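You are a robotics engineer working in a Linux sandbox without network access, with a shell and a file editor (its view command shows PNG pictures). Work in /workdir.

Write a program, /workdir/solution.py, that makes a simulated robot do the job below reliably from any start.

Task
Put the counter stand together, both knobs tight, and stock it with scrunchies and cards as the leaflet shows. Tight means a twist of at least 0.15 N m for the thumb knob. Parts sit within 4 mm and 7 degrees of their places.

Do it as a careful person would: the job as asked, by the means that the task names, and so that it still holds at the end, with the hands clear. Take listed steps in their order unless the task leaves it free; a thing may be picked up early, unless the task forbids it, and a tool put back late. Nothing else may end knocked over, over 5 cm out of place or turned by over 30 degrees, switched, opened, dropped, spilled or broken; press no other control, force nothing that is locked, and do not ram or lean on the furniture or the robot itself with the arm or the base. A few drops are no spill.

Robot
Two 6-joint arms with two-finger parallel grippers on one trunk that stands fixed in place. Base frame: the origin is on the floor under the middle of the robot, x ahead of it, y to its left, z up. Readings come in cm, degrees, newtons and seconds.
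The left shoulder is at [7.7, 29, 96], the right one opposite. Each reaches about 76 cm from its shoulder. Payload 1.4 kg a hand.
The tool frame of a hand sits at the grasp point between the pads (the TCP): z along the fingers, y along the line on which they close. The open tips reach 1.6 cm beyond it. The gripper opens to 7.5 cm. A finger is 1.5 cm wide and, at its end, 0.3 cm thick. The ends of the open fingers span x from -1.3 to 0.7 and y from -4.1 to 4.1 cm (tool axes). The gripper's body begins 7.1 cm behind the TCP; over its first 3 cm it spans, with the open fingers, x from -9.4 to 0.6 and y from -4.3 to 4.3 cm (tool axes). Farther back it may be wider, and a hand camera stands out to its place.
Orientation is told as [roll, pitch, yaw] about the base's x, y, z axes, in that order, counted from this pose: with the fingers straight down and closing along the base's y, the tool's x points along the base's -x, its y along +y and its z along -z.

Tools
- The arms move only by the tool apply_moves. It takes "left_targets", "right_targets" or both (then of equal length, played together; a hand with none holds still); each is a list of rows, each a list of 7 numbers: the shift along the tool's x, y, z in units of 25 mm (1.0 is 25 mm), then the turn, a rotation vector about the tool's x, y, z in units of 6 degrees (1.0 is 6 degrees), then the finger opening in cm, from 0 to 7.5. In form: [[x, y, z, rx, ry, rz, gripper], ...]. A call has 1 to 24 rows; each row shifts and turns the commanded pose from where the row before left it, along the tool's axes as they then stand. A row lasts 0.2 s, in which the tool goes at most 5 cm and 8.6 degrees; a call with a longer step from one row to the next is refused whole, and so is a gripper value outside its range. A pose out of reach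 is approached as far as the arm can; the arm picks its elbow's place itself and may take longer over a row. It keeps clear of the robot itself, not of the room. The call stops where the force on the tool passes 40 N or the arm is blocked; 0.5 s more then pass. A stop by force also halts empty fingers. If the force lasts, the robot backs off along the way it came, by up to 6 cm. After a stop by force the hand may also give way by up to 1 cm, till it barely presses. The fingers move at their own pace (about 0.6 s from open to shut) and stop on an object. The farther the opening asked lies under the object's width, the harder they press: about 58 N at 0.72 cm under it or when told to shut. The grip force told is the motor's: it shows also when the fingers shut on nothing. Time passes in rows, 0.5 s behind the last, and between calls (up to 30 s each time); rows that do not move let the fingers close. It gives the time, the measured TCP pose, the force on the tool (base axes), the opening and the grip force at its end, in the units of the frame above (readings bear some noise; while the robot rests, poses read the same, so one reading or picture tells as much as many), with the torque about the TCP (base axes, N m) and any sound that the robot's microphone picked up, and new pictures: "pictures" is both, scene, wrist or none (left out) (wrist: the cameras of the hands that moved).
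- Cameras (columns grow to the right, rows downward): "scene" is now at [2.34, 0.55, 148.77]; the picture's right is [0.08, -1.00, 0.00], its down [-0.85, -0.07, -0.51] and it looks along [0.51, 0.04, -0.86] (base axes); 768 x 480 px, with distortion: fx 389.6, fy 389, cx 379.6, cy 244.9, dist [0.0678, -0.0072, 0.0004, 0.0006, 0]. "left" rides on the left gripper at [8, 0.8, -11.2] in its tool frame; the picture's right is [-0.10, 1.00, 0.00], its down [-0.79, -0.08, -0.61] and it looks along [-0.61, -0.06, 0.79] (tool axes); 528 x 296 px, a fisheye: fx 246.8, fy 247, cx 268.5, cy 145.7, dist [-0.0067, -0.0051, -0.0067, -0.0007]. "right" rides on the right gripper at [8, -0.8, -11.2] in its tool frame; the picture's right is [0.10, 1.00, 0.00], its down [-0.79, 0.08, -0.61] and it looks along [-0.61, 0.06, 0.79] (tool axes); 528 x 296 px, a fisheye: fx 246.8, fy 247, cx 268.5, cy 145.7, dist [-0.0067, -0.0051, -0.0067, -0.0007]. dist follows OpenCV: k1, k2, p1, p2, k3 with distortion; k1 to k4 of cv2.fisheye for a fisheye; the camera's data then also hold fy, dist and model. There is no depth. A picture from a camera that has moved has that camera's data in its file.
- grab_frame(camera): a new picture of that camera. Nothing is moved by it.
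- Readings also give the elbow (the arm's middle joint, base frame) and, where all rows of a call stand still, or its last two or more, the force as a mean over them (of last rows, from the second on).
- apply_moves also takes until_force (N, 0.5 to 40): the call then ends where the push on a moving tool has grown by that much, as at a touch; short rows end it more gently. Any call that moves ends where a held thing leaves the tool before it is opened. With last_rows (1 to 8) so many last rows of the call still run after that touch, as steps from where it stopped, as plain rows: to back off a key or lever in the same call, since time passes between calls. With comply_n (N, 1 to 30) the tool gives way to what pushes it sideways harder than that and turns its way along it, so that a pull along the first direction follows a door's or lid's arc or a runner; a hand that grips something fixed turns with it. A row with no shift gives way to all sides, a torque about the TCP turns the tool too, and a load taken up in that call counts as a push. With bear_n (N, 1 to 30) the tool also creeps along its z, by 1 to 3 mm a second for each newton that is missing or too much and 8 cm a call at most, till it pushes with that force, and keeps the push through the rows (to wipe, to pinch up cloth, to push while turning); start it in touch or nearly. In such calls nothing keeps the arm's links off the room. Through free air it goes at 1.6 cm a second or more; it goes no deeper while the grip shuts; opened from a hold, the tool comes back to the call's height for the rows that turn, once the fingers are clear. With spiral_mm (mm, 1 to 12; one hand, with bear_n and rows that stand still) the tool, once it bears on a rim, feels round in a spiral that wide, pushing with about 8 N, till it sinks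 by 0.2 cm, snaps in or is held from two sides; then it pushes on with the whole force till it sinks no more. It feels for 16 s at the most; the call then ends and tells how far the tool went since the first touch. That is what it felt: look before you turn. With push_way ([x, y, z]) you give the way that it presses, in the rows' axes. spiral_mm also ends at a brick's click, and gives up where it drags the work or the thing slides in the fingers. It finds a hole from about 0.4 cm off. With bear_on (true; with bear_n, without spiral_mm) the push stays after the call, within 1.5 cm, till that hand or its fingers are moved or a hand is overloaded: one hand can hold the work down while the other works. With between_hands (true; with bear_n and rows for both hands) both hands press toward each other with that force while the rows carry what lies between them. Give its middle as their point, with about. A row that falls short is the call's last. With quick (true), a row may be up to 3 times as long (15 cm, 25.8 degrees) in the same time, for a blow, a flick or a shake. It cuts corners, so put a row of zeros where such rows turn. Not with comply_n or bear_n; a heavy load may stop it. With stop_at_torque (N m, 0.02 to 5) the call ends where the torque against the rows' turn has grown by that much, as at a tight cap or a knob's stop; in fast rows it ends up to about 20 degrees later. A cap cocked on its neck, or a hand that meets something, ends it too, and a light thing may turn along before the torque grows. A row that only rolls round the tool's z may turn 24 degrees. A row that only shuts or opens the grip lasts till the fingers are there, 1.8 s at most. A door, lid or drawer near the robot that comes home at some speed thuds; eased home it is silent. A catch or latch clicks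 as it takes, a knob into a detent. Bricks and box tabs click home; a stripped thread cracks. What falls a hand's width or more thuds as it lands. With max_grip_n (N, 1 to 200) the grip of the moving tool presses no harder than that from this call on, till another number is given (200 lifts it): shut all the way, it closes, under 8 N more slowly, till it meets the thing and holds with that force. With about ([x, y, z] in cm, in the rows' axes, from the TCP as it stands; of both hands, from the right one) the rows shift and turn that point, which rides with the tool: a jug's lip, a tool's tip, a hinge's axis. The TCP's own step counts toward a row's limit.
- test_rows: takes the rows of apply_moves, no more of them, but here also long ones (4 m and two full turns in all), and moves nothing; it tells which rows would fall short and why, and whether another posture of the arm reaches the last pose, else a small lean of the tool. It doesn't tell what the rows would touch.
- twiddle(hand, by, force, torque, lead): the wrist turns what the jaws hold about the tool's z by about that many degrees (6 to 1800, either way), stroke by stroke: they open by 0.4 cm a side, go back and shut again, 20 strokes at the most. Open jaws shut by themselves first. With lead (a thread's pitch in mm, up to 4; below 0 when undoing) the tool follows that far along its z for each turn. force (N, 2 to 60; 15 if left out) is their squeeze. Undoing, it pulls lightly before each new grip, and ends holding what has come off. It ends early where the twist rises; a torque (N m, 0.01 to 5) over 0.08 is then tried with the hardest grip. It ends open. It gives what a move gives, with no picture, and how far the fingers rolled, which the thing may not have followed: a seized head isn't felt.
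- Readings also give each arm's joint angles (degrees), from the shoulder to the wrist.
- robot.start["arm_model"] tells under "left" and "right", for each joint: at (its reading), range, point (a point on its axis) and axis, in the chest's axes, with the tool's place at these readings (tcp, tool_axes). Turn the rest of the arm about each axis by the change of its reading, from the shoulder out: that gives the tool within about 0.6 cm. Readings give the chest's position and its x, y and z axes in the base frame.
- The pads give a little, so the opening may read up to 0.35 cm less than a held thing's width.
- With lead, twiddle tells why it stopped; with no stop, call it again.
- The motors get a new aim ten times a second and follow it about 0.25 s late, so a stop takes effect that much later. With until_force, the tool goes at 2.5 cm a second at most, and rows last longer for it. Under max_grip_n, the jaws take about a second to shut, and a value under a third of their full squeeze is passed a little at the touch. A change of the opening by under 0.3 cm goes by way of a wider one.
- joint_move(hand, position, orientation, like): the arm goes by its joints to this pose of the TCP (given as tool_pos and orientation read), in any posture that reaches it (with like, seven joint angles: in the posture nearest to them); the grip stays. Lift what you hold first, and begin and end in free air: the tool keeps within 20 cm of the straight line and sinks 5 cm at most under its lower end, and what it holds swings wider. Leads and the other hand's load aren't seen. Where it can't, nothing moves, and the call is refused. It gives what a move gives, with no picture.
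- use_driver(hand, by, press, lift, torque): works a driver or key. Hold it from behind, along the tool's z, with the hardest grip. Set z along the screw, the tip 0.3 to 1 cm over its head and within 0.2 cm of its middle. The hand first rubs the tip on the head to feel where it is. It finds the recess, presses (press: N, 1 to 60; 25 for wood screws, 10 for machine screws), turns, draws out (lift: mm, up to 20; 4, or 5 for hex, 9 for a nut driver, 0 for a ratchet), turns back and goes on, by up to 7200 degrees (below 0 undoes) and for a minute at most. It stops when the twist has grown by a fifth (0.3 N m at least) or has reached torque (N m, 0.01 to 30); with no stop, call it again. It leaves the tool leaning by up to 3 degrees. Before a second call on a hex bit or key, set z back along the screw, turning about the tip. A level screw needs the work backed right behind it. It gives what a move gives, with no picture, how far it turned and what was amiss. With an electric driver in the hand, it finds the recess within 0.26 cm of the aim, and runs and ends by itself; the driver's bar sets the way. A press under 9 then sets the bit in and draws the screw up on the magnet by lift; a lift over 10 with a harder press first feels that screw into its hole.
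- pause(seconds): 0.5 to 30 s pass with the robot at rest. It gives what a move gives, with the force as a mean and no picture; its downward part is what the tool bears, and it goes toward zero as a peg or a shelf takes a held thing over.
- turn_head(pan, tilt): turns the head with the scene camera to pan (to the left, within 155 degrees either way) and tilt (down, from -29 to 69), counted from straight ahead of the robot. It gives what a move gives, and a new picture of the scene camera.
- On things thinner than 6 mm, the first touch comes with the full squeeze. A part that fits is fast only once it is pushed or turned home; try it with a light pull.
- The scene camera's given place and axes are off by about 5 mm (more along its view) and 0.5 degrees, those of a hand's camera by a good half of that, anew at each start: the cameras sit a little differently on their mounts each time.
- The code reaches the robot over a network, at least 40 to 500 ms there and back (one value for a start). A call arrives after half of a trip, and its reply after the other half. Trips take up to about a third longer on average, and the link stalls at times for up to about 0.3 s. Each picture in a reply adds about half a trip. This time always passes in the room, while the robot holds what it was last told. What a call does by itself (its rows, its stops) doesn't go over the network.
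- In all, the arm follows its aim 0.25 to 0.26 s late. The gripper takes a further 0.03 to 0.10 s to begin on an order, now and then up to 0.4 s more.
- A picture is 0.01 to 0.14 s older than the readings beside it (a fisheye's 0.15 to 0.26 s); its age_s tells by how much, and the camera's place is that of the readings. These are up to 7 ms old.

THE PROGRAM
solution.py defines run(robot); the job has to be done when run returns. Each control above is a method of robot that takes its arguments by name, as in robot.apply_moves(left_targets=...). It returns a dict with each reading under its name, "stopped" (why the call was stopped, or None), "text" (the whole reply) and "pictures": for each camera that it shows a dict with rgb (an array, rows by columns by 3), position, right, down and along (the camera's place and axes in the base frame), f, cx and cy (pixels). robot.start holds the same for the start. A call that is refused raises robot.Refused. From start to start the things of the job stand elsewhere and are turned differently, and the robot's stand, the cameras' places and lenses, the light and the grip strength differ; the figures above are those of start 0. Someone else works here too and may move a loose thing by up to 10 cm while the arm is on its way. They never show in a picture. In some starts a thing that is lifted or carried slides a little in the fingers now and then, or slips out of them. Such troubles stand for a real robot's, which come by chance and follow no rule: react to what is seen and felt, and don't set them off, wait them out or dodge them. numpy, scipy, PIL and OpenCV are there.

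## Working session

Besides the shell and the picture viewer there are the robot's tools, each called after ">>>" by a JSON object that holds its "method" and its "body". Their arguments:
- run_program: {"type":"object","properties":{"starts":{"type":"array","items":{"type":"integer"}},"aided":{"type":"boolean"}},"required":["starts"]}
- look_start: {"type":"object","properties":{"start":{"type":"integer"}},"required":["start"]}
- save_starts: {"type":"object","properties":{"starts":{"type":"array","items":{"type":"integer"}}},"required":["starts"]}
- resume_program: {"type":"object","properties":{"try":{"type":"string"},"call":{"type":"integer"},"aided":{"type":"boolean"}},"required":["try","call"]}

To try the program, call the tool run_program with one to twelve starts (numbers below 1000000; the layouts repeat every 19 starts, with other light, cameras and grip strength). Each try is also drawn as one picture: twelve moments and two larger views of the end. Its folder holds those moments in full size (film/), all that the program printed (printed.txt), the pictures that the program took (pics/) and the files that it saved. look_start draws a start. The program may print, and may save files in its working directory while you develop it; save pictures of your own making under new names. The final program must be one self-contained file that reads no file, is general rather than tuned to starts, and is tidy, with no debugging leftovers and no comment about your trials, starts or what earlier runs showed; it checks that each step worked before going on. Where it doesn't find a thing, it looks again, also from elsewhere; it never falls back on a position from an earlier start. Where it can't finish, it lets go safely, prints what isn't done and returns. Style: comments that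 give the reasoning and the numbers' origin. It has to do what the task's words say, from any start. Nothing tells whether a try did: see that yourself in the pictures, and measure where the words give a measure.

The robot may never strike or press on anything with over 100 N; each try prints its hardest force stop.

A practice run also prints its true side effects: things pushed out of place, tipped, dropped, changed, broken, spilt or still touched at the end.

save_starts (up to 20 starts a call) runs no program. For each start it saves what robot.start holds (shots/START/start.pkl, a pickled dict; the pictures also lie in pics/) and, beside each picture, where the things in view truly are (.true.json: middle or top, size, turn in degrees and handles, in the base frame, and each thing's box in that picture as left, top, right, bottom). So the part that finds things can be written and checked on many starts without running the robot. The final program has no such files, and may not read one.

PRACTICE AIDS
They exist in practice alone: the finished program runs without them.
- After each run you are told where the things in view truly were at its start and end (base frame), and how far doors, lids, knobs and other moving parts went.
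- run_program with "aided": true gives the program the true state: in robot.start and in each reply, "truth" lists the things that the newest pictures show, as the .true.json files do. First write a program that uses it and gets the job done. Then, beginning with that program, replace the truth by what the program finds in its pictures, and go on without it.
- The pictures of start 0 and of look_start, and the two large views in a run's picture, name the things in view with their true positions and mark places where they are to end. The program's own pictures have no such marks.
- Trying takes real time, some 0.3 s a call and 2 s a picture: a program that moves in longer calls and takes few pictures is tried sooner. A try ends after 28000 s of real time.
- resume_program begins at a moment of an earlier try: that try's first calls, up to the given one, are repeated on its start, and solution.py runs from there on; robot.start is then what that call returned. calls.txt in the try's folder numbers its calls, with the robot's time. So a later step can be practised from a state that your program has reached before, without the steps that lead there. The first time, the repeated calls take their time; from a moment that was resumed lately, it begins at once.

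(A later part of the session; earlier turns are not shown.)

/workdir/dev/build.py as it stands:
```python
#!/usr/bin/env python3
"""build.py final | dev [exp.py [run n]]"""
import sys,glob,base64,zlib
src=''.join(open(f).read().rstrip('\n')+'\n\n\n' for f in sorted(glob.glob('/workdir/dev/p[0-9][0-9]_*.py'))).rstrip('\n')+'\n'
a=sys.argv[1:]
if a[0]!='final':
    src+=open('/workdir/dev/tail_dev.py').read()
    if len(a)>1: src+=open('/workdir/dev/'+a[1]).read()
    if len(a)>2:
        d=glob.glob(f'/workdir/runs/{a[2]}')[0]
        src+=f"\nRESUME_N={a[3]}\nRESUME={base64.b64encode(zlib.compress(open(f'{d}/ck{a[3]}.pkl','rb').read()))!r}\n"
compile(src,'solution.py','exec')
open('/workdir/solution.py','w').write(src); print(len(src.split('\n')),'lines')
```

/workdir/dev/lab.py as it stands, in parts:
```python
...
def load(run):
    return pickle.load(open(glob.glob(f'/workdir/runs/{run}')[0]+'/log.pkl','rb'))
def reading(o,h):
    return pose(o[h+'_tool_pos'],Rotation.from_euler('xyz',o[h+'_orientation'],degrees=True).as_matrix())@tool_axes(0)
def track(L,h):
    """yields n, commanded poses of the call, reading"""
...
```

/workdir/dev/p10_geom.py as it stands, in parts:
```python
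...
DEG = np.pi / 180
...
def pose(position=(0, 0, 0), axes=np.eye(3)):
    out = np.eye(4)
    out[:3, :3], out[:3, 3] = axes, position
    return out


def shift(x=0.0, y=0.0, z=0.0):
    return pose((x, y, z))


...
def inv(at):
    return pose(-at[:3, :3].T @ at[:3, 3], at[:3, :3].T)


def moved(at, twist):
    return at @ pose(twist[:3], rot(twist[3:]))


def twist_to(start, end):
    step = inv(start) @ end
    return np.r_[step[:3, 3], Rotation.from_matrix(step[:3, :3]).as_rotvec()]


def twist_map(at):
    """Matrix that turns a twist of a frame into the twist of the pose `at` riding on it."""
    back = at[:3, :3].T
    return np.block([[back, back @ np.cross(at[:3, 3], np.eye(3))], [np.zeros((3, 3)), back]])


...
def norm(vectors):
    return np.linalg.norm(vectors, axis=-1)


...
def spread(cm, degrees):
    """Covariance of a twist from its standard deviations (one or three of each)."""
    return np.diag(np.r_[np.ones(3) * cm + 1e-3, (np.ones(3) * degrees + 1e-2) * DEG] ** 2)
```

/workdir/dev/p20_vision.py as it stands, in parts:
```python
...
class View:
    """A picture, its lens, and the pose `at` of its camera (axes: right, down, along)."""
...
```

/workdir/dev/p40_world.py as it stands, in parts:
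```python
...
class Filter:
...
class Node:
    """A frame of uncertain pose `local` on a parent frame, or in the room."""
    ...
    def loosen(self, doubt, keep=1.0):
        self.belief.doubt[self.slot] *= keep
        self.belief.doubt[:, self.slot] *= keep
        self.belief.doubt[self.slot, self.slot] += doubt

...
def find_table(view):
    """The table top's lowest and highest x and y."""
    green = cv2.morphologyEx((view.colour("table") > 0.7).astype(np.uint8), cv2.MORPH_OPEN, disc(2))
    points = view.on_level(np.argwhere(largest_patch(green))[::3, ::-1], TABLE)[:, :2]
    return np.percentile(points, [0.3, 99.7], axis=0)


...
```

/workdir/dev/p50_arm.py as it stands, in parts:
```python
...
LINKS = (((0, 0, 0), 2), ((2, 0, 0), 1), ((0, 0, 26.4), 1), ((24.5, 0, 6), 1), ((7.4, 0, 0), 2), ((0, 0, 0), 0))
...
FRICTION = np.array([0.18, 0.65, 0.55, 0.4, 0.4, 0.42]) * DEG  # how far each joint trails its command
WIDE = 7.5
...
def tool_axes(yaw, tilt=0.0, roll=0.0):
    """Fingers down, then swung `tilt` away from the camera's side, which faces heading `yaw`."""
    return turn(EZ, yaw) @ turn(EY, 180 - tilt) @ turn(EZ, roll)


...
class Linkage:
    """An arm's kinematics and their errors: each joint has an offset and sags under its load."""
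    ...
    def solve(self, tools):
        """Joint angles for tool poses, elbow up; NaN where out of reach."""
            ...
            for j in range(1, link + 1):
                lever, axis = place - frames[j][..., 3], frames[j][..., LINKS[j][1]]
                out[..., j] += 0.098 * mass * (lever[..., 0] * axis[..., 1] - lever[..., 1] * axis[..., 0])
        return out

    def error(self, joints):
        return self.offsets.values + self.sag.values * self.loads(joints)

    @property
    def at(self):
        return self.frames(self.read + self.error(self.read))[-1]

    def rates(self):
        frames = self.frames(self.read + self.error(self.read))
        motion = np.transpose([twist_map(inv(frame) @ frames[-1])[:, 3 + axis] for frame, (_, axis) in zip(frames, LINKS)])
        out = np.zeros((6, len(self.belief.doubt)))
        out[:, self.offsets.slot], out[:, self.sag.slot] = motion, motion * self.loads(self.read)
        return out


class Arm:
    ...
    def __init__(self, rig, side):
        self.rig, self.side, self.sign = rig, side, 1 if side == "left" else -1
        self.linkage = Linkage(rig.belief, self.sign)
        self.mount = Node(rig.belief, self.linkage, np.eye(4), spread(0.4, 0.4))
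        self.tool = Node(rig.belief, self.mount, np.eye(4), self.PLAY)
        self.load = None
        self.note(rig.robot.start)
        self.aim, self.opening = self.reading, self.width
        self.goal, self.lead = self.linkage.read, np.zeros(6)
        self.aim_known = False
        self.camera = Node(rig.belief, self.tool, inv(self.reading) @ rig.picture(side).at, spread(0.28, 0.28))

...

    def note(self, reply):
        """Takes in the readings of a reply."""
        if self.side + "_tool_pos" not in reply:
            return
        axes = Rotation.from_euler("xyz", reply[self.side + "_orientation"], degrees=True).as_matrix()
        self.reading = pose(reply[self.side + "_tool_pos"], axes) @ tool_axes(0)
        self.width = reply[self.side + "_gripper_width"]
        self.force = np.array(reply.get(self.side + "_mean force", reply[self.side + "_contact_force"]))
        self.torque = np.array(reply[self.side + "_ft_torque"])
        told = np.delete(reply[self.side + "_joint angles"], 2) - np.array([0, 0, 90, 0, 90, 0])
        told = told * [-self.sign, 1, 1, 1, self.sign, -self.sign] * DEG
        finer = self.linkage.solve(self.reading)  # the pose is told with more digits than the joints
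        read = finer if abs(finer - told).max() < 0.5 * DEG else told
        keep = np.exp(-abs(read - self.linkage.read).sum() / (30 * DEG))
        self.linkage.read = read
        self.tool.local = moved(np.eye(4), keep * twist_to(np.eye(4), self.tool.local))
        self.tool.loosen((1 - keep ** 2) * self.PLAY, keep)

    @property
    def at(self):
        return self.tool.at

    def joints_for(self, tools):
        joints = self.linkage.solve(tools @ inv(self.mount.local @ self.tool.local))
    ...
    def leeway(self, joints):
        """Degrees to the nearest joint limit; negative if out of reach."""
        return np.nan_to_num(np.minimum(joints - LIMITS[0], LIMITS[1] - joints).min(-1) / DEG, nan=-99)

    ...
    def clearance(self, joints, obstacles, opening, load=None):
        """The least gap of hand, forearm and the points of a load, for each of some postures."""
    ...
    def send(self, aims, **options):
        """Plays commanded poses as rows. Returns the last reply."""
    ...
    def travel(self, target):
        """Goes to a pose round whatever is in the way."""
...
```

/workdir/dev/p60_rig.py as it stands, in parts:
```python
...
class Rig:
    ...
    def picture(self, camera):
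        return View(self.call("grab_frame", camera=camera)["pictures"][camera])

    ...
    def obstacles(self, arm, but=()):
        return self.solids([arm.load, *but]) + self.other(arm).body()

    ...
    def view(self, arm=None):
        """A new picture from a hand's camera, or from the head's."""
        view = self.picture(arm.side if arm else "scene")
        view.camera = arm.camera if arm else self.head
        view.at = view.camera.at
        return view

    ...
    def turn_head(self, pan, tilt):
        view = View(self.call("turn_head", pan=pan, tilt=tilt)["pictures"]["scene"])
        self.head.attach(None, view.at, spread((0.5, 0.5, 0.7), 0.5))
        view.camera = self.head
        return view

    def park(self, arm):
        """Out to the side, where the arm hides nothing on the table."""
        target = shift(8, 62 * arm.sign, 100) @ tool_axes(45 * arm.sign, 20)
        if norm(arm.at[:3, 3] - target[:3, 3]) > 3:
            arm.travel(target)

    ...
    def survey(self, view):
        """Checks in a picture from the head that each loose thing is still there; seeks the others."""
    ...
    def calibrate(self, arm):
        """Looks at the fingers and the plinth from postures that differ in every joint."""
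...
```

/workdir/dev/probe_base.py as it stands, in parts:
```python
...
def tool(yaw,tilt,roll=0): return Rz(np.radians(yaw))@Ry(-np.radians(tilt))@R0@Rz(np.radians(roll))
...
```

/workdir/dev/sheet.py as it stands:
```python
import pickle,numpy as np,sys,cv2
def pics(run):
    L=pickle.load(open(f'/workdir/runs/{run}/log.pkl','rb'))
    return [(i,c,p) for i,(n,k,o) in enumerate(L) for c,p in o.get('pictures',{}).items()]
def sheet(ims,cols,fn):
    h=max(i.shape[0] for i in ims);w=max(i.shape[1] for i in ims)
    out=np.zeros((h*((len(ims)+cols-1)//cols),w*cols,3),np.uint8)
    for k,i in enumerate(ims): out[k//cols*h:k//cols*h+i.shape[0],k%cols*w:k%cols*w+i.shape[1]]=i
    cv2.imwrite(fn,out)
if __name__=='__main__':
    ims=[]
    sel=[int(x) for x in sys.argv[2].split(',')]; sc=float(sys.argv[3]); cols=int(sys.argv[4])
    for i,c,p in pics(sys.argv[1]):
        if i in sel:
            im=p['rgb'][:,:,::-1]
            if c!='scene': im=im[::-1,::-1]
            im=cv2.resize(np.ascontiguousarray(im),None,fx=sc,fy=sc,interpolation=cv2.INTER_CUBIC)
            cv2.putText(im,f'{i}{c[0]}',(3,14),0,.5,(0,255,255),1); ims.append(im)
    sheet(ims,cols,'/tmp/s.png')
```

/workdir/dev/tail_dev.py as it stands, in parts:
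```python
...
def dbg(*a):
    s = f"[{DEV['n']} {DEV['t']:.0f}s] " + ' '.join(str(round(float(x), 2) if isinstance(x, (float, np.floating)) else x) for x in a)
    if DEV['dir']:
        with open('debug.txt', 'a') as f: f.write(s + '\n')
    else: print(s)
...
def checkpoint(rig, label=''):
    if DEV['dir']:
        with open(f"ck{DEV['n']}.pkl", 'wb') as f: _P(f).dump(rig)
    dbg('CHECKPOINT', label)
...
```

```bash
cd /workdir/dev; cat > /tmp/b.py <<'E'
exec(open('/workdir/dev/lab.py').read())
L,obs=load('005_start1')
for h,s,n0 in (('left',1,36),('right',-1,6)):
    K=Linkage(Filter(),s)
    c=[K.solve(A[-1])/DEG for n,A,R,o in track(L,h) if n==n0][0]
    for n,name,k,o in L[n0:n0+20]:
        if 't' in o and h+'_tool_pos' in o: print(n,o['t'],c-K.solve(reading(o,h))/DEG,o[h+'_contact_force'])
print(L[9][3].keys(),L[9][3]['text'], L[9][3]['pictures'])
E
python3 /tmp/b.py
```

```text
36 57.5 [ 0.21 -0.54 -0.27  0.52  0.5  -0.59] [1.1, 3.2, 0.7]
37 63.1 [ 0.18 -0.53 -0.25  0.51  0.47 -0.52] [1.0, 2.5, -0.2]
38 64.4 [ 0.16 -0.53 -0.25  0.51  0.48 -0.54] [0.8, 0.7, -0.3]
40 67.1 [ 0.16 -0.51 -0.25  0.49  0.48 -0.54] [0.5, 2.5, 0.3]
42 72.0 [ 0.15 -0.52 -0.2   0.44  0.49 -0.56] [0.3, 1.6, 0.2]
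44 74.6 [ 0.13 -0.52 -0.17  0.41  0.49 -0.57] [-0.4, 2.0, -0.2]
46 76.3 [ 0.11 -0.5  -0.17  0.39  0.5  -0.59] [0.7, 2.2, 0.6]
47 77.3 [ 0.11 -0.5  -0.17  0.39  0.5  -0.59] [0.1, 1.6, -0.5]
48 78.4 [ 0.11 -0.5  -0.15  0.37  0.5  -0.59] [0.0, 1.4, -0.5]
49 79.4 [ 0.07 -0.44 -0.23  0.45  0.58 -0.6 ] [-0.2, 2.3, 0.3]
50 80.4 [ 0.05 -0.44 -0.23  0.44  0.59 -0.62] [0.3, 1.0, -0.1]
51 81.4 [ 0.05 -0.44 -0.23  0.44  0.59 -0.62] [-0.3, 2.2, 0.4]
52 82.4 [ 0.09 -0.37 -0.29  0.52  0.5  -0.57] [0.0, 1.0, -0.5]
53 83.5 [ 0.09 -0.35 -0.31  0.52  0.5  -0.57] [-0.1, 1.5, -0.5]
54 84.7 [ 0.09 -0.35 -0.31  0.52  0.5  -0.57] [-0.3, 2.4, 0.2]
55 85.7 [ 0.09 -0.35 -0.28  0.5   0.5  -0.57] [0.4, 2.5, 0.9]
6 9.8 [-0.31  0.57  0.17 -0.39  0.47 -0.34] [-0.5, 1.2, 1.1]
7 11.2 [-0.29  0.57  0.15 -0.38  0.46 -0.32] [1.5, 0.2, 0.7]
8 20.6 [-0.24  0.61  0.02 -0.27  0.48 -0.37] [1.3, 0.0, 1.0]
10 23.5 [-0.14  0.55  0.1  -0.37  0.38 -0.26] [0.6, 1.1, 1.2]
12 28.6 [-0.12  0.55  0.05 -0.33  0.37 -0.24] [1.2, 0.1, 0.7]
14 31.0 [-0.12  0.55  0.02 -0.31  0.37 -0.24] [0.5, 0.3, 1.7]
16 32.7 [-0.16  0.49  0.08 -0.37  0.45 -0.26] [0.5, 0.6, 0.6]
17 33.7 [-0.16  0.49  0.08 -0.37  0.45 -0.26] [0.3, 1.0, 1.2]
18 34.7 [-0.14  0.49  0.08 -0.38  0.44 -0.24] [0.7, -0.5, 0.1]
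19 35.7 [-0.14  0.49  0.06 -0.35  0.44 -0.24] [0.3, 1.0, -0.1]
20 36.7 [-0.14  0.49  0.06 -0.35  0.44 -0.24] [0.4, -0.2, -0.3]
21 37.7 [-0.14  0.49  0.06 -0.35  0.44 -0.24] [-0.4, 0.1, 0.7]
22 38.7 [-0.14  0.51  0.03 -0.35  0.44 -0.24] [1.1, 0.8, 0.3]
23 39.8 [-0.18  0.52 -0.04 -0.27  0.45 -0.28] [0.2, 0.1, 1.1]
24 41.0 [-0.17  0.53 -0.06 -0.25  0.48 -0.37] [0.5, 0.4, 0.3]
25 42.0 [-0.13  0.46  0.02 -0.34  0.39 -0.31] [0.9, 0.4, 0.6]
dict_keys(['stopped', 'text', 'taken', 'truth', 'pictures']) taken {'left': {'position': array([33.7 , 12.87, 99.08]), 'right': array([0.09, 1.  , 0.02]), 'down': array([ 0.59, -0.07,  0.8 ]), 'along': array([ 0.8 , -0.06, -0.59]), 'f': 246.8, 'cx': 268.5, 'cy': 145.7, 'fy': 247.0, 'dist': array([-0.01, -0.01, -0.01, -0.  ]), 'model': 'fisheye', 'age_s': 0.169}}
```

```bash
cd /workdir/dev; cat > /tmp/b.py <<'E'
exec(open('/workdir/dev/lab.py').read())
L,obs=load('005_start1')
np.set_printoptions(precision=5)
print(L[9][3]['pictures']['left'])
np.set_printoptions(precision=3)
def cam(p): return pose(p['position'],Rotation.from_matrix(np.c_[p['right'],p['down'],p['along']]).as_matrix())
for h,s in (('left',1),('right',-1)):
    K=Linkage(Filter(),s)
    loc=inv(reading(L[0][3],h))@cam(L[0][3]['pictures'][h])
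    for n,name,k,o in L:
        if h+'_tool_pos' in o: last=o
        if h in o.get('pictures',{}):
            t=twist_to(reading(last,h),cam(o['pictures'][h])@inv(loc)); 
            told=(np.delete(last[h+'_joint angles'],2)-np.array([0,0,90,0,90,0]))*[-s,1,1,1,s,-s]
            print(n,t[:3],t[3:]/DEG,told-K.solve(reading(last,h))/DEG)
# walls
for k in range(19):
    S=pickle.load(open(f'/workdir/shots/{k}/start.pkl','rb')); v=View(S['pictures']['scene']); print(k,find_table(v).ravel().round(),S['left_tool_pos'],S['right_tool_pos'])
E
python3 /tmp/b.py
```

```text
{'position': array([33.7 , 12.87, 99.08]), 'right': array([0.093 , 0.9955, 0.0177]), 'down': array([ 0.5897, -0.0694,  0.8047]), 'along': array([ 0.8023, -0.0644, -0.5934]), 'f': 246.8, 'cx': 268.5, 'cy': 145.7, 'fy': 247.0, 'dist': array([-0.0067, -0.0051, -0.0067, -0.0007]), 'model': 'fisheye', 'age_s': 0.169}
0 [0. 0. 0.] [ 0.  0. -0.] [ 0.022 -0.044  0.175 -0.121 -0.046  0.022]
1 [-0.004  0.035 -0.003] [ 0.015 -0.019 -0.059] [ 0.022 -0.044  0.175 -0.121 -0.046  0.022]
9 [ 0.016 -0.033 -0.009] [ 0.053 -0.017 -0.03 ] [ 0.024 -0.043  0.049 -0.091 -0.024 -0.037]
11 [ 0.059 -0.006  0.016] [-0.108  0.063 -0.106] [-0.031 -0.008 -0.066  0.124  0.022 -0.109]
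13 [ 0.104  0.056 -0.046] [-0.121 -0.04  -0.025] [ 0.008 -0.043  0.013 -0.033  0.013  0.026]
15 [ 0.134  0.003 -0.019] [-0.044  0.017 -0.051] [-0.007  0.051 -0.088  0.045  0.052  0.013]
0 [0. 0. 0.] [-0. -0.  0.] [ 0.006  0.049 -0.055  0.012 -0.032  0.009]
2 [-0.017  0.009  0.002] [ 0.023  0.013 -0.025] [ 0.006  0.049 -0.055  0.012 -0.032  0.009]
39 [0.    0.017 0.016] [ 0.037 -0.056 -0.037] [ 0.01  -0.026  0.07  -0.003 -0.007  0.017]
41 [-0.032  0.023  0.029] [ 0.02  -0.037 -0.075] [-0.02  -0.017  0.036 -0.05  -0.053 -0.051]
43 [ 0.047 -0.037  0.026] [-0.007  0.043  0.016] [ 0.03  -0.05  -0.008 -0.069  0.027 -0.06 ]
45 [ 0.061 -0.003  0.028] [-0.008  0.069 -0.013] [-0.014 -0.072  0.119 -0.129  0.033 -0.025]
0 [ 30. -70.  98.  61.] [30.07, 13.74, 96.52] [26.38, -46.27, 96.19]
1 [ 30. -61.  99.  70.] [33.95, 20.16, 96.46] [28.83, -42.84, 101.35]
2 [ 31. -61. 100.  70.] [22.9, 49.92, 96.08] [28.71, -42.04, 96.06]
3 [ 26. -61.  94.  69.] [31.94, 23.07, 98.38] [29.68, -40.45, 96.09]
4 [ 19. -61.  89.  70.] [20.35, 51.63, 98.59] [30.09, -39.71, 95.89]
5 [ 21. -61.  92.  72.] [33.43, 26.97, 100.07] [29.35, -41.28, 98.69]
6 [ 25. -56.  94.  75.] [29.16, 26.65, 96.27] [31.05, -37.09, 96.15]
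7 [ 30. -65.  98.  65.] [27.98, 18.55, 101.49] [27.96, -44.06, 100.27]
8 [ 19. -62.  65.  66.] [28.19, 18.11, 99.91] [25.97, -8.73, 101.45]
9 [ 30. -59.  97.  70.] [30.54, 24.74, 100.33] [29.19, -41.9, 96.1]
10 [ 25. -62.  95.  68.] [32.0, 23.2, 96.39] [29.03, -41.37, 96.16]
11 [ 25. -65.  93.  65.] [24.42, 48.39, 98.53] [27.8, -43.75, 95.97]
12 [ 24. -44.  63.  70.] [31.31, 24.08, 96.28] [27.13, -4.44, 96.44]
13 [ 24. -60.  93.  69.] [32.55, 22.36, 100.31] [29.6, -40.37, 96.08]
14 [ 25. -60.  93.  69.] [31.67, 23.68, 99.94] [29.67, -40.4, 96.13]
15 [ 30. -55.  98.  75.] [21.81, 51.09, 96.28] [29.39, -40.72, 95.87]
16 [ 30. -70.  99.  62.] [26.68, 45.79, 102.31] [26.06, -46.98, 100.24]
17 [ 25. -50.  95.  80.] [29.32, 34.73, 96.2] [31.18, -36.23, 96.05]
18 [ 25. -64.  94.  66.] [24.19, 48.65, 96.19] [28.03, -43.82, 98.93]
```

```bash
cd /workdir/dev; python3 - <<'E'
import re
s=open('p50_arm.py').read()
a=s.index("    def note(self, reply):"); b=s.index("    @property\n    def at(self):\n        return self.tool.at")
s=s[:a]+'''    def note(self, reply):
        """Takes in the readings of a reply."""
        if self.side + "_tool_pos" in reply:
            self.width = reply[self.side + "_gripper_width"]
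            self.force = np.array(reply[self.side + "_contact_force"])
            self.torque = np.array(reply[self.side + "_ft_torque"])
            axes = Rotation.from_euler("xyz", reply[self.side + "_orientation"], degrees=True).as_matrix()
            joints = np.delete(reply[self.side + "_joint angles"], 2) - np.array([0, 0, 90, 0, 90, 0])
            self.read(pose(reply[self.side + "_tool_pos"], axes) @ tool_axes(0),
                      joints * [-self.sign, 1, 1, 1, self.sign, -self.sign] * DEG, 1.0)

    def read(self, reading, joints, trust):
        """Joint angles and the tool's pose are both told rounded; together they are finer."""
        scale = np.repeat([0.1, 1.0], 3)
        rates = scale[:, None] * self.linkage.motion(joints)
        miss = scale * twist_to(self.linkage.frames(joints)[-1], reading)
        joints = joints + np.linalg.solve(rates.T @ rates + trust * np.eye(6), rates.T @ miss)
        keep = np.exp(-abs(joints - self.linkage.read).sum() / (30 * DEG))
        self.reading, self.linkage.read = reading, joints
        self.tool.local = moved(np.eye(4), keep * twist_to(np.eye(4), self.tool.local))
        self.tool.loosen((1 - keep ** 2) * self.PLAY, keep)

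'''+s[b:]
s=s.replace('''    def rates(self):
        frames = self.frames(self.read + self.error(self.read))
        motion = np.transpose([twist_map(inv(frame) @ frames[-1])[:, 3 + axis] for frame, (_, axis) in zip(frames, LINKS)])
''','''    def motion(self, joints):
        """The tool's twist for a unit turn of each joint."""
        frames = self.frames(joints)
        return np.transpose([twist_map(inv(frame) @ frames[-1])[:, 3 + axis] for frame, (_, axis) in zip(frames, LINKS)])

    def rates(self):
        motion = self.motion(self.read + self.error(self.read))
''')
s=s.replace("self.aim, self.opening = self.reading, self.width","self.aim, self.opening = self.reading, WIDE")
s=s.replace("        self.camera = Node(rig.belief, self.tool, inv(self.reading) @ rig.picture(side).at, spread(0.28, 0.28))",
"""        self.bracket = inv(self.reading) @ View(rig.robot.start["pictures"][side]).at
        self.camera = Node(rig.belief, self.tool, self.bracket, spread(0.28, 0.28))""")
open('p50_arm.py','w').write(s)
s=open('p60_rig.py').read()
s=s.replace('''        view.camera = arm.camera if arm else self.head
''','''        if arm:  # the camera's told place is a newer reading of the tool
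            arm.read(view.at @ inv(arm.bracket), arm.linkage.read, 0.01)
        view.camera = arm.camera if arm else self.head
''')
s=s.replace("shift(8, 62 * arm.sign, 100) @ tool_axes(45 * arm.sign, 20)","shift(23, 47 * arm.sign, 103) @ tool_axes(45 * arm.sign, 15)")
open('p60_rig.py','w').write(s)
E
cat > e1.py <<'E'
def experiment(rig):
    for arm in rig.arms: rig.park(arm)
    rig.survey(rig.turn_head(0, 55))
    dbg([str(t) for t in rig.things if t.state=='lost'])
    rng=np.random.default_rng(int(rig.plinth.at[0,3]*1000))
    for arm in rig.arms:
        rig.calibrate(arm); K=arm.linkage
        go=lambda qs: arm.send([K.frames(q)[-1] for q in qs])
        for i in range(2):
            while True:
                target=shift(rng.uniform(35,55),rng.uniform(10,25)*arm.sign,90)@tool_axes(-20*arm.sign+rng.normal()*15,rng.uniform(0,55))
                q=K.solve(target); qu=K.solve(shift(z=1.5)@target)
                if arm.leeway(q)>5 and arm.leeway(qu)>5 and arm.clearance(q[None],rig.obstacles(arm),7.5)[0]>2: break
            arm.travel(target)
            back=qu-q; back=np.where(back<0,-1,1)*np.maximum(abs(back),3*FRICTION+.5*DEG)
            c=-np.sign(back)*FRICTION; e=[]
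            for k in range(4):
                go([q+c+back*a for a in (1,1,.6,.3,.1,0,0)]); e.append(arm.reading[:3,3]-target[:3,3]); c=c+q-K.read
            dbg('ILC',norm(np.array(e)[:,:2])*10,np.array(e)[:,2]*10,c/DEG)
            ql=K.solve(shift(z=-.4)@target)
            go([q+c+back*a for a in (1,1,.6,.3,.1,0)]+[ql+c]*2); dbg('ON',(arm.reading[:3,3]-target[:3,3])*10+[0,0,4])
            e=[]; c=np.zeros(6)
            for k in range(3):
                d=FRICTION*[1,1,-1,1,1,1]
                go([q+c+d*a for a in (2.4,-2.1,1.8,-1.6,1.4,-1.2,1.1,-1,.9,-.8,0)]); e.append(arm.reading[:3,3]-target[:3,3]); c=c+q-K.read
            dbg('DIT',norm(np.array(e)[:,:2])*10,np.array(e)[:,2]*10,c/DEG)
            arm.goal=q; arm.lead=np.zeros(6)
        rig.park(arm)
    rig.survey(rig.view())
    dbg([str(t) for t in rig.things if t.state=='lost'])
    checkpoint(rig)
E
./build.py dev e1.py
```

```text
1248 lines
```

>>> {"method": "run_program", "body": {"starts": [0,3,6,9,10,12], "aided": true}}

```text
start 0: the program ran to its end; ended at 127 s after 60 calls; force stops 0; side effects: none; picture: runs/006_start0/film.png
truly, at the start (base frame, cm): stand plinth middle [60.6, -7.7, 75.3], turned 87.0 degrees; stand upright middle [32.7, 9.7, 74.8], turned 90.0 degrees; scrunchie post middle [51.2, 9.9, 78.4], turned -93.0 degrees; stand upright middle [37.0, 8.2, 74.8], turned 96.0 degrees; scrunchie post middle [46.0, 3.3, 78.4], turned -109.0 degrees; hook rail middle [41.1, -15.8, 75.3], turned 90.0 degrees; header card middle [63.6, -38.5, 77.6], turned -90.0 degrees; hang card middle [55.0, -42.7, 78.8], turned -90.0 degrees; hang card middle [48.4, -34.3, 78.8], turned -90.0 degrees; hang card middle [48.4, -42.7, 78.8], turned -90.0 degrees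; hang card middle [55.0, -34.3, 78.8], turned -90.0 degrees; stand scrunchie middle [46.4, 35.9, 74.7], turned -6.0 degrees; stand scrunchie middle [37.8, 26.1, 74.7], turned 178.0 degrees; stand scrunchie middle [69.0, 26.1, 74.7], turned 18.0 degrees; stand scrunchie middle [38.4, 41.0, 74.7], turned -4.0 degrees; stand scrunchie middle [55.5, 38.7, 74.7], turned 59.0 degrees
truly, at the end (base frame, cm): stand plinth middle [60.6, -7.7, 75.3], turned 87.0 degrees; stand upright middle [32.7, 9.7, 74.8], turned 90.0 degrees; scrunchie post middle [51.2, 9.9, 78.4], turned -93.0 degrees; stand upright middle [37.0, 8.2, 74.8], turned 96.0 degrees; scrunchie post middle [46.0, 3.3, 78.4], turned -109.0 degrees; hook rail middle [41.1, -15.8, 75.3], turned 90.0 degrees; header card middle [63.6, -38.5, 77.6], turned -90.0 degrees; hang card middle [55.0, -42.7, 78.8], turned -90.0 degrees; hang card middle [48.4, -34.3, 78.8], turned -90.0 degrees; hang card middle [48.4, -42.7, 78.8], turned -90.0 degrees; hang card middle [55.0, -34.3, 78.8], turned -90.0 degrees; stand scrunchie middle [46.4, 35.9, 74.7], turned -6.0 degrees; stand scrunchie middle [37.8, 26.1, 74.7], turned 178.0 degrees; stand scrunchie middle [69.0, 26.1, 74.7], turned 18.0 degrees; stand scrunchie middle [38.4, 41.0, 74.7], turned -4.0 degrees; stand scrunchie middle [55.5, 38.7, 74.7], turned 59.0 degrees

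start 3: the program ran to its end; ended at 128 s after 60 calls; force stops 0; side effects: none; picture: runs/006_start3/film.png
truly, at the start (base frame, cm): stand plinth middle [56.0, 2.4, 75.3], turned -95.0 degrees; stand upright middle [32.3, 23.2, 74.8], turned 78.0 degrees; scrunchie post middle [44.7, 18.7, 78.4], turned -111.0 degrees; stand upright middle [39.0, 19.1, 74.8], turned 96.0 degrees; scrunchie post middle [45.0, 10.7, 78.4], turned -70.0 degrees; hook rail middle [38.2, -5.1, 75.3], turned -88.0 degrees; header card middle [58.6, -28.5, 77.6], turned -90.0 degrees; hang card middle [50.0, -32.7, 78.8], turned -90.0 degrees; hang card middle [43.4, -24.3, 78.8], turned -90.0 degrees; hang card middle [43.4, -32.7, 78.8], turned -90.0 degrees; hang card middle [50.0, -24.3, 78.8], turned -90.0 degrees; stand scrunchie middle [44.6, 43.5, 74.7], turned -29.0 degrees; stand scrunchie middle [50.6, 54.4, 74.7], turned 131.0 degrees; stand scrunchie middle [56.1, 37.4, 74.7], turned 177.0 degrees; stand scrunchie middle [29.7, 42.1, 74.7], turned 87.0 degrees; stand scrunchie middle [78.3, 32.1, 74.7], turned -22.0 degrees
truly, at the end (base frame, cm): stand plinth middle [56.0, 2.4, 75.3], turned -95.0 degrees; stand upright middle [32.3, 23.2, 74.8], turned 78.0 degrees; scrunchie post middle [44.7, 18.7, 78.4], turned -111.0 degrees; stand upright middle [39.0, 19.1, 74.8], turned 96.0 degrees; scrunchie post middle [45.0, 10.7, 78.4], turned -70.0 degrees; hook rail middle [38.2, -5.1, 75.3], turned -88.0 degrees; header card middle [58.6, -28.5, 77.6], turned -90.0 degrees; hang card middle [50.0, -32.7, 78.8], turned -90.0 degrees; hang card middle [43.4, -24.3, 78.8], turned -90.0 degrees; hang card middle [43.4, -32.7, 78.8],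 turned -90.0 degrees; hang card middle [50.0, -24.3, 78.8], turned -90.0 degrees; stand scrunchie middle [44.6, 43.5, 74.7], turned -29.0 degrees; stand scrunchie middle [50.6, 54.4, 74.7], turned 131.0 degrees; stand scrunchie middle [56.1, 37.4, 74.7], turned 177.0 degrees; stand scrunchie middle [29.7, 42.1, 74.7], turned 87.0 degrees; stand scrunchie middle [78.3, 32.1, 74.7], turned -22.0 degrees

start 6: the program ran to its end; ended at 152 s after 58 calls; force stops 0; side effects: none; picture: runs/006_start6/film.png
truly, at the start (base frame, cm): stand plinth middle [53.3, 9.9, 75.3], turned -89.0 degrees; stand upright middle [31.1, 28.5, 74.8], turned 75.0 degrees; scrunchie post middle [43.4, 25.2, 78.4], turned -92.0 degrees; stand upright middle [38.3, 29.0, 74.8], turned 97.0 degrees; scrunchie post middle [39.5, 15.4, 78.4], turned -98.0 degrees; hook rail middle [39.3, -1.0, 75.3], turned -85.0 degrees; header card middle [61.0, -26.9, 77.6], turned -83.0 degrees; hang card middle [52.9, -32.0, 78.8], turned -83.0 degrees; hang card middle [45.4, -24.5, 78.8], turned -83.0 degrees; hang card middle [46.3, -32.8, 78.8], turned -83.0 degrees; hang card middle [51.9, -23.7, 78.8], turned -83.0 degrees; stand scrunchie middle [54.4, 40.1, 74.7], turned -156.0 degrees; stand scrunchie middle [30.2, 42.7, 74.7], turned 144.0 degrees; stand scrunchie middle [49.5, 53.8, 74.7], turned 90.0 degrees; stand scrunchie middle [30.4, 52.6, 74.7], turned -149.0 degrees; stand scrunchie middle [65.2, 47.5, 74.7], turned -175.0 degrees
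truly, at the end (base frame, cm): stand plinth middle [53.3, 9.9, 75.3], turned -89.0 degrees; stand upright middle [31.1, 28.5, 74.8], turned 75.0 degrees; scrunchie post middle [43.4, 25.2, 78.4], turned -92.0 degrees; stand upright middle [38.3, 29.0, 74.8], turned 97.0 degrees; scrunchie post middle [39.5, 15.4, 78.4], turned -98.0 degrees; hook rail middle [39.3, -1.0, 75.3], turned -85.0 degrees; header card middle [61.0, -26.9, 77.6], turned -83.0 degrees; hang card middle [52.9, -32.0, 78.8], turned -83.0 degrees; hang card middle [45.4, -24.5, 78.8], turned -83.0 degrees; hang card middle [46.3, -32.8, 78.8], turned -83.0 degrees; hang card middle [51.9, -23.7, 78.8], turned -83.0 degrees; stand scrunchie middle [54.4, 40.1, 74.7], turned -156.0 degrees; stand scrunchie middle [30.2, 42.7, 74.7], turned 144.0 degrees; stand scrunchie middle [49.5, 53.8, 74.7], turned 90.0 degrees; stand scrunchie middle [30.4, 52.6, 74.7], turned -149.0 degrees; stand scrunchie middle [65.2, 47.5, 74.7], turned -175.0 degrees

start 9: the program ran to its end; ended at 130 s after 60 calls; force stops 0; side effects: none; picture: runs/006_start9/film.png
truly, at the start (base frame, cm): stand plinth middle [63.6, 3.1, 75.3], turned -86.0 degrees; stand upright middle [35.6, 24.4, 74.8], turned 93.0 degrees; scrunchie post middle [60.1, 28.0, 78.4], turned -127.0 degrees; stand upright middle [40.4, 21.6, 74.8], turned 97.0 degrees; scrunchie post middle [49.5, 18.3, 78.4], turned -97.0 degrees; hook rail middle [45.5, -5.0, 75.3], turned -69.0 degrees; header card middle [63.7, -28.5, 77.6], turned -90.0 degrees; hang card middle [55.0, -32.7, 78.8], turned -90.0 degrees; hang card middle [48.4, -24.3, 78.8], turned -90.0 degrees; hang card middle [48.4, -32.7, 78.8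], turned -90.0 degrees; hang card middle [55.0, -24.3, 78.8], turned -90.0 degrees; stand scrunchie middle [71.4, 43.7, 74.7], turned -120.0 degrees; stand scrunchie middle [40.5, 38.4, 74.7], turned -174.0 degrees; stand scrunchie middle [65.1, 33.7, 74.7], turned -88.0 degrees; stand scrunchie middle [45.7, 52.1, 74.7], turned -106.0 degrees; stand scrunchie middle [61.6, 49.3, 74.7], turned -63.0 degrees
truly, at the end (base frame, cm): stand plinth middle [63.6, 3.1, 75.3], turned -86.0 degrees; stand upright middle [35.6, 24.4, 74.8], turned 93.0 degrees; scrunchie post middle [60.1, 28.0, 78.4], turned -127.0 degrees; stand upright middle [40.4, 21.6, 74.8], turned 97.0 degrees; scrunchie post middle [49.5, 18.3, 78.4], turned -97.0 degrees; hook rail middle [45.5, -5.0, 75.3], turned -69.0 degrees; header card middle [63.7, -28.5, 77.6], turned -90.0 degrees; hang card middle [55.0, -32.7, 78.8], turned -90.0 degrees; hang card middle [48.4, -24.3, 78.8], turned -90.0 degrees; hang card middle [48.4, -32.7, 78.8], turned -90.0 degrees; hang card middle [55.0, -24.3, 78.8], turned -90.0 degrees; stand scrunchie middle [71.4, 43.7, 74.7], turned -120.0 degrees; stand scrunchie middle [40.5, 38.4, 74.7], turned -174.0 degrees; stand scrunchie middle [65.1, 33.7, 74.7], turned -88.0 degrees; stand scrunchie middle [45.7, 52.1, 74.7], turned -106.0 degrees; stand scrunchie middle [61.6, 49.3, 74.7], turned -63.0 degrees

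start 10: the program ran to its end; ended at 136 s after 60 calls; force stops 0; side effects: none; picture: runs/006_start10/film.png
truly, at the start (base frame, cm): stand plinth middle [56.3, 2.6, 75.3], turned 85.0 degrees; stand upright middle [31.3, 11.4, 74.8], turned 80.0 degrees; scrunchie post middle [44.1, 21.9, 78.4], turned -100.0 degrees; stand upright middle [39.5, 19.4, 74.8], turned 93.0 degrees; scrunchie post middle [44.1, 14.1, 78.4], turned -119.0 degrees; hook rail middle [41.5, -4.9, 75.3], turned -88.0 degrees; header card middle [53.3, -30.7, 77.6], turned -96.0 degrees; hang card middle [44.3, -34.0, 78.8], turned -96.0 degrees; hang card middle [38.5, -25.0, 78.8], turned -96.0 degrees; hang card middle [37.7, -33.3, 78.8], turned -96.0 degrees; hang card middle [45.1, -25.7, 78.8], turned -96.0 degrees; stand scrunchie middle [67.5, 51.6, 74.7], turned -139.0 degrees; stand scrunchie middle [38.9, 36.6, 74.7], turned 44.0 degrees; stand scrunchie middle [31.2, 51.7, 74.7], turned -85.0 degrees; stand scrunchie middle [54.3, 53.3, 74.7], turned -89.0 degrees; stand scrunchie middle [69.6, 34.1, 74.7], turned -76.0 degrees
truly, at the end (base frame, cm): stand plinth middle [56.3, 2.6, 75.3], turned 85.0 degrees; stand upright middle [31.3, 11.4, 74.8], turned 80.0 degrees; scrunchie post middle [44.1, 21.9, 78.4], turned -100.0 degrees; stand upright middle [39.5, 19.4, 74.8], turned 93.0 degrees; scrunchie post middle [44.1, 14.1, 78.4], turned -119.0 degrees; hook rail middle [41.5, -4.9, 75.3], turned -88.0 degrees; header card middle [53.3, -30.7, 77.6], turned -96.0 degrees; hang card middle [44.3, -34.0, 78.8], turned -96.0 degrees; hang card middle [38.5, -25.0, 78.8], turned -96.0 degrees; hang card middle [37.7, -33.3, 78.8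], turned -96.0 degrees; hang card middle [45.1, -25.7, 78.8], turned -96.0 degrees; stand scrunchie middle [67.5, 51.6, 74.7], turned -139.0 degrees; stand scrunchie middle [38.9, 36.6, 74.7], turned 44.0 degrees; stand scrunchie middle [31.2, 51.7, 74.7], turned -85.0 degrees; stand scrunchie middle [54.3, 53.3, 74.7], turned -89.0 degrees; stand scrunchie middle [69.6, 34.1, 74.7], turned -76.0 degrees

start 12: the program ran to its end; ended at 143 s after 58 calls; force stops 0; side effects: none; picture: runs/006_start12/film.png
truly, at the start (base frame, cm): stand plinth middle [56.7, 12.6, 75.3], turned -92.0 degrees; stand upright middle [29.4, 26.4, 74.8], turned 79.0 degrees; scrunchie post middle [47.1, 28.8, 78.4], turned -72.0 degrees; stand upright middle [37.8, 28.9, 74.8], turned 78.0 degrees; scrunchie post middle [40.2, 17.1, 78.4], turned -83.0 degrees; hook rail middle [33.6, -0.4, 75.3], turned -113.0 degrees; header card middle [65.9, -24.8, 77.6], turned -60.0 degrees; hang card middle [60.5, -32.7, 78.8], turned -60.0 degrees; hang card middle [50.6, -28.8, 78.8], turned -60.0 degrees; hang card middle [54.8, -36.0, 78.8], turned -60.0 degrees; hang card middle [56.3, -25.5, 78.8], turned -60.0 degrees; stand scrunchie middle [60.4, 62.6, 74.7], turned 63.0 degrees; stand scrunchie middle [56.2, 39.2, 74.7], turned -3.0 degrees; stand scrunchie middle [67.3, 50.6, 74.7], turned 103.0 degrees; stand scrunchie middle [42.9, 58.4, 74.7], turned 6.0 degrees; stand scrunchie middle [55.9, 52.0, 74.7], turned -137.0 degrees
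truly, at the end (base frame, cm): stand plinth middle [56.7, 12.6, 75.3], turned -92.0 degrees; stand upright middle [29.4, 26.4, 74.8], turned 79.0 degrees; scrunchie post middle [47.1, 28.8, 78.4], turned -72.0 degrees; stand upright middle [37.8, 28.9, 74.8], turned 78.0 degrees; scrunchie post middle [40.2, 17.1, 78.4], turned -83.0 degrees; hook rail middle [33.6, -0.4, 75.3], turned -113.0 degrees; header card middle [65.9, -24.8, 77.6], turned -60.0 degrees; hang card middle [60.5, -32.7, 78.8], turned -60.0 degrees; hang card middle [50.6, -28.8, 78.8], turned -60.0 degrees; hang card middle [54.8, -36.0, 78.8], turned -60.0 degrees; hang card middle [56.3, -25.5, 78.8], turned -60.0 degrees; stand scrunchie middle [60.4, 62.6, 74.7], turned 63.0 degrees; stand scrunchie middle [56.2, 39.2, 74.7], turned -3.0 degrees; stand scrunchie middle [67.3, 50.6, 74.7], turned 103.0 degrees; stand scrunchie middle [42.9, 58.4, 74.7], turned 6.0 degrees; stand scrunchie middle [55.9, 52.0, 74.7], turned -137.0 degrees
```

```bash
cd /workdir/runs; cat 006*/debug.txt | grep -v 'ILC\|DIT\|ON \|cpu\|CHECK'; cat 006*/debug.txt | grep ILC | cut -c1-140 | head -12;  cat 006*/debug.txt | grep 'ON ' | head -12;  cat 006*/debug.txt | grep DIT | head -12
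```

```text
[5 8s] ['white rail']
[60 127s] []
[5 8s] []
[60 136s] []
[5 10s] ['red card', 'blue card']
[58 142s] ['red card', 'blue card']
[5 8s] []
[60 128s] []
[5 9s] ['red card']
[58 151s] []
[5 8s] []
[60 130s] []
[18 36s] ILC [1.53 0.64 0.46 0.44] [-1.1  0.5  1.1 -0.6] [-0.22  0.88  0.31 -0.66 -0.42 -0.53]
[27 56s] ILC [2.72 1.44 1.43 1.31] [-1.8  0.4 -0.6  0.6] [-0.14  0.82  0.01 -0.09 -0.35 -0.39]
[45 93s] ILC [1.55 1.59 0.88 0.24] [-0.4 -0.5 -1.4  2. ] [-0.25  0.87  0.18 -0.1  -0.41 -0.33]
[54 113s] ILC [0.37 0.95 0.5  1.13] [-1.3  0.3 -0.2  1. ] [-0.25  0.47  0.83 -0.71 -0.49 -0.51]
[18 38s] ILC [1.28 0.91 1.02 0.44] [-1.8  0.   0.2 -0.2] [-0.01  0.43  0.46 -0.5  -0.56 -0.34]
[27 60s] ILC [0.7  1.   0.81 0.36] [-0.3 -3.4  4.1 -0.2] [-0.09  0.65  0.58 -0.43 -0.31 -0.41]
[45 100s] ILC [0.75 0.37 0.17 0.94] [-1.4 -0.2  0.2 -1.4] [-0.01  0.27  0.49 -0.44 -0.35 -0.25]
[54 122s] ILC [0.76 0.76 0.8  0.2 ] [ 0.1 -0.7  1.5 -1.4] [-0.02  0.77  0.28 -0.11 -0.43 -0.2 ]
[16 37s] ILC [2.02 1.53 0.62 0.41] [-4.6 -2.4  1.7  0.6] [-0.24 -1.28  0.7  -0.83 -0.37 -0.28]
[25 60s] ILC [1.48 0.37 0.27 0.17] [-2.8 -0.5  0.9 -0.3] [-0.25  0.47  0.21 -0.16 -0.58 -0.3 ]
[43 105s] ILC [1.59 0.69 1.21 1.28] [-4.5 -1.9 -1.2  1.3] [-0.1  -1.29  0.42 -0.59 -0.68 -0.23]
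[52 127s] ILC [1.45 2.22 0.58 1.29] [ 0.4  0.4 -2.   1.7] [-0.28  0.74  0.53 -0.28 -0.43 -0.34]
[19 38s] ON [-0.22 -0.82 -0.2 ]
[28 59s] ON [-1.09  0.31  0.3 ]
[46 95s] ON [-0.57 -0.08 -0.3 ]
[55 115s] ON [-0.81 -1.3  -1.2 ]
[19 41s] ON [-0.77 -0.19  0.5 ]
[28 62s] ON [-0.19  0.3  -0.  ]
[46 102s] ON [-0.32  1.26  1.5 ]
[55 124s] ON [0.5  0.03 0.2 ]
[17 40s] ON [ 1.   -0.14 -0.5 ]
[26 63s] ON [ 0.57 -0.15  0.5 ]
[44 107s] ON [0.69 0.44 1.2 ]
[53 130s] ON [-0.61 -0.94 -0.4 ]
[22 47s] DIT [1.96 1.37 0.87] [-3.1 -1.3  1.2] [ 0.05 -0.17 -0.31  0.02 -0.04  0.11]
[31 67s] DIT [1.99 0.49 0.82] [-2.7  0.6  0.8] [ 0.01  0.03 -0.33 -0.    0.02  0.03]
[49 103s] DIT [1.39 1.59 1.09] [-2.1  0.  -0.2] [-0.15 -0.29 -0.17  0.06  0.11 -0.  ]
[58 124s] DIT [1.18 0.84 0.44] [-2.3  0.2 -0.4] [-0.01 -0.37 -0.02  0.08  0.03 -0.15]
[22 50s] DIT [0.49 0.43 0.62] [-1.2  0.2 -0.9] [ 0.06 -0.28 -0.02 -0.04  0.16  0.12]
[31 71s] DIT [0.57 1.14 0.66] [-2.6  0.   0.4] [ 0.12 -0.38  0.05 -0.06 -0.01  0.23]
[49 111s] DIT [0.54 0.79 0.37] [-2.3  0.7  0. ] [ 0.18 -0.46  0.22 -0.13 -0.09  0.18]
[58 132s] DIT [0.71 0.64 0.55] [-2.4  0.7  0.3] [ 0.05 -0.28  0.07  0.01  0.06  0.18]
[20 49s] DIT [1.67 1.6  3.15] [-6.6  5.2 -6.3] [-0.08  0.28 -2.25  1.11 -0.14  0.11]
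[29 72s] DIT [0.98 0.4  1.72] [-1.9  1.2 -1.5] [ 0.14 -0.17 -0.28  0.28 -0.16  0.06]
[47 116s] DIT [0.81 2.2  1.6 ] [-0.7 -4.7 -1.5] [-0.09 -0.3  -0.91  0.3   0.02 -0.06]
[56 139s] DIT [1.84 1.69 0.67] [-3.3  3.4 -1.4] [-0.07 -0.25  0.07 -0.02  0.06  0.05]
```

```bash
cd /workdir/dev; cat > /tmp/b.py <<'E'
exec(open('/workdir/dev/lab.py').read())
for run in sorted(glob.glob('/workdir/runs/006*')):
  L,obs=load(run.split('/')[-1])
  for h,s in (('left',1),('right',-1)):
    K=Linkage(Filter(),s); X=[];Y=[];D=[];G=[];pc=None
    for n,A,R,o in track(L,h):
        c,r=K.solve(A[-1]),K.solve(R); J=K.motion(r)
        w=np.r_[R[:3,:3].T@o[h+'_contact_force']/100,R[:3,:3].T@o[h+'_ft_torque']]
        X.append(c-r);Y.append(-J.T@w); D.append(c-K.solve(A[max(-len(A),-4)]) if len(A)!=11 else c*0)
    X=np.array(X);Y=np.array(Y);D=np.array(D)
    F=[np.polyfit(X[:,j],Y[:,j],1) for j in range(6)]
    P=np.array([np.median(X[D[:,j]>.002,j]) for j in range(6)])/DEG;M=np.array([np.median(X[D[:,j]<-.002,j]) for j in range(6)])/DEG
    print(run[-7:],h[0],np.array(F)[:,0].round(1),'res',np.array([np.std(Y[:,j]-np.polyval(F[j],X[:,j])) for j in range(6)]),'fr',(P-M)/2,'bias',(P+M)/2)
E
python3 /tmp/b.py 2>/dev/null
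```

```text
_start0 l [ 46.   30.2  72.4 -24.3   0.4   7.8] res [0.27 0.52 0.89 0.68 0.14 0.08] fr [0.27 0.77 0.38 0.41 0.43 0.39] bias [ 0.06  0.04 -0.16  0.04 -0.02  0.05]
_start0 r [ 47.2  10.6  58.  -36.1  10.1   8.3] res [0.28 0.53 0.92 0.69 0.15 0.11] fr [0.28 0.6  0.46 0.42 0.41 0.38] bias [ 0.04 -0.03  0.01 -0.06 -0.05 -0.01]
start10 l [ 45.2  15.3 103.5 -26.4   2.1  14.2] res [0.22 0.5  0.81 0.71 0.15 0.11] fr [0.2  0.6  0.5  0.47 0.31 0.35] bias [ 0.05  0.   -0.05 -0.07  0.01  0.04]
start10 r [ 65.8   5.5  92.1 -32.3   2.5   9.7] res [0.16 0.45 0.59 0.52 0.11 0.07] fr [0.14 0.67 0.49 0.38 0.39 0.32] bias [ 0.1  -0.14  0.05 -0.12 -0.04  0.06]
start12 l [ 37.6 -29.7  28.3 -39.7  -4.4  10.4] res [0.34 0.71 1.47 1.23 0.19 0.11] fr [0.32 0.6  0.38 0.31 0.39 0.42] bias [ 0.07 -0.18 -0.08  0.03 -0.15  0.13]
start12 r [ 72.4 -21.   92.6 -82.6   2.   17.9] res [0.28 0.97 1.56 1.39 0.14 0.12] fr [0.28 0.99 0.25 0.33 0.46 0.32] bias [-0.01 -0.25  0.22 -0.08 -0.01 -0.09]
_start3 l [ 73.7   2.4 105.1 -54.5   8.3  17.5] res [0.3  0.57 0.64 0.54 0.19 0.09] fr [0.19 0.55 0.61 0.5  0.44 0.32] bias [ 0.11 -0.08 -0.27  0.11 -0.15 -0.09]
_start3 r [ 16.5 -21.   81.3 -86.4   7.2   8.6] res [0.21 0.75 1.32 1.18 0.1  0.17] fr [0.31 0.98 0.6  0.66 0.38 0.37] bias [ 0.07  0.15 -0.35  0.25 -0.06 -0.01]
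_start6 l [ 37.7 -10.9  78.  -46.5  -1.5  11.7] res [0.23 0.82 1.3  1.14 0.13 0.09] fr [0.25 0.82 0.54 0.49 0.67 0.44] bias [ 0.02 -0.19 -0.15  0.02  0.19  0.04]
_start6 r [ 28.3   2.3  91.4 -28.6  14.    9.2] res [0.3  0.69 1.02 0.88 0.14 0.11] fr [0.24 0.74 0.64 0.57 0.42 0.44] bias [ 0.04 -0.   -0.2  -0.03 -0.01  0.03]
_start9 l [  9.  -17.3  78.8 -82.    3.4   4.5] res [0.31 0.82 1.34 1.06 0.15 0.11] fr [0.29 0.66 0.59 0.22 0.43 0.32] bias [ 0.04 -0.2  -0.02 -0.22 -0.14 -0.03]
_start9 r [ 27.6   8.6  33.9 -21.3   3.2   6.8] res [0.24 0.53 0.92 0.7  0.12 0.08] fr [0.3  0.71 0.83 0.24 0.44 0.3 ] bias [ 0.07  0.12 -0.52 -0.06 -0.01 -0.  ]
```

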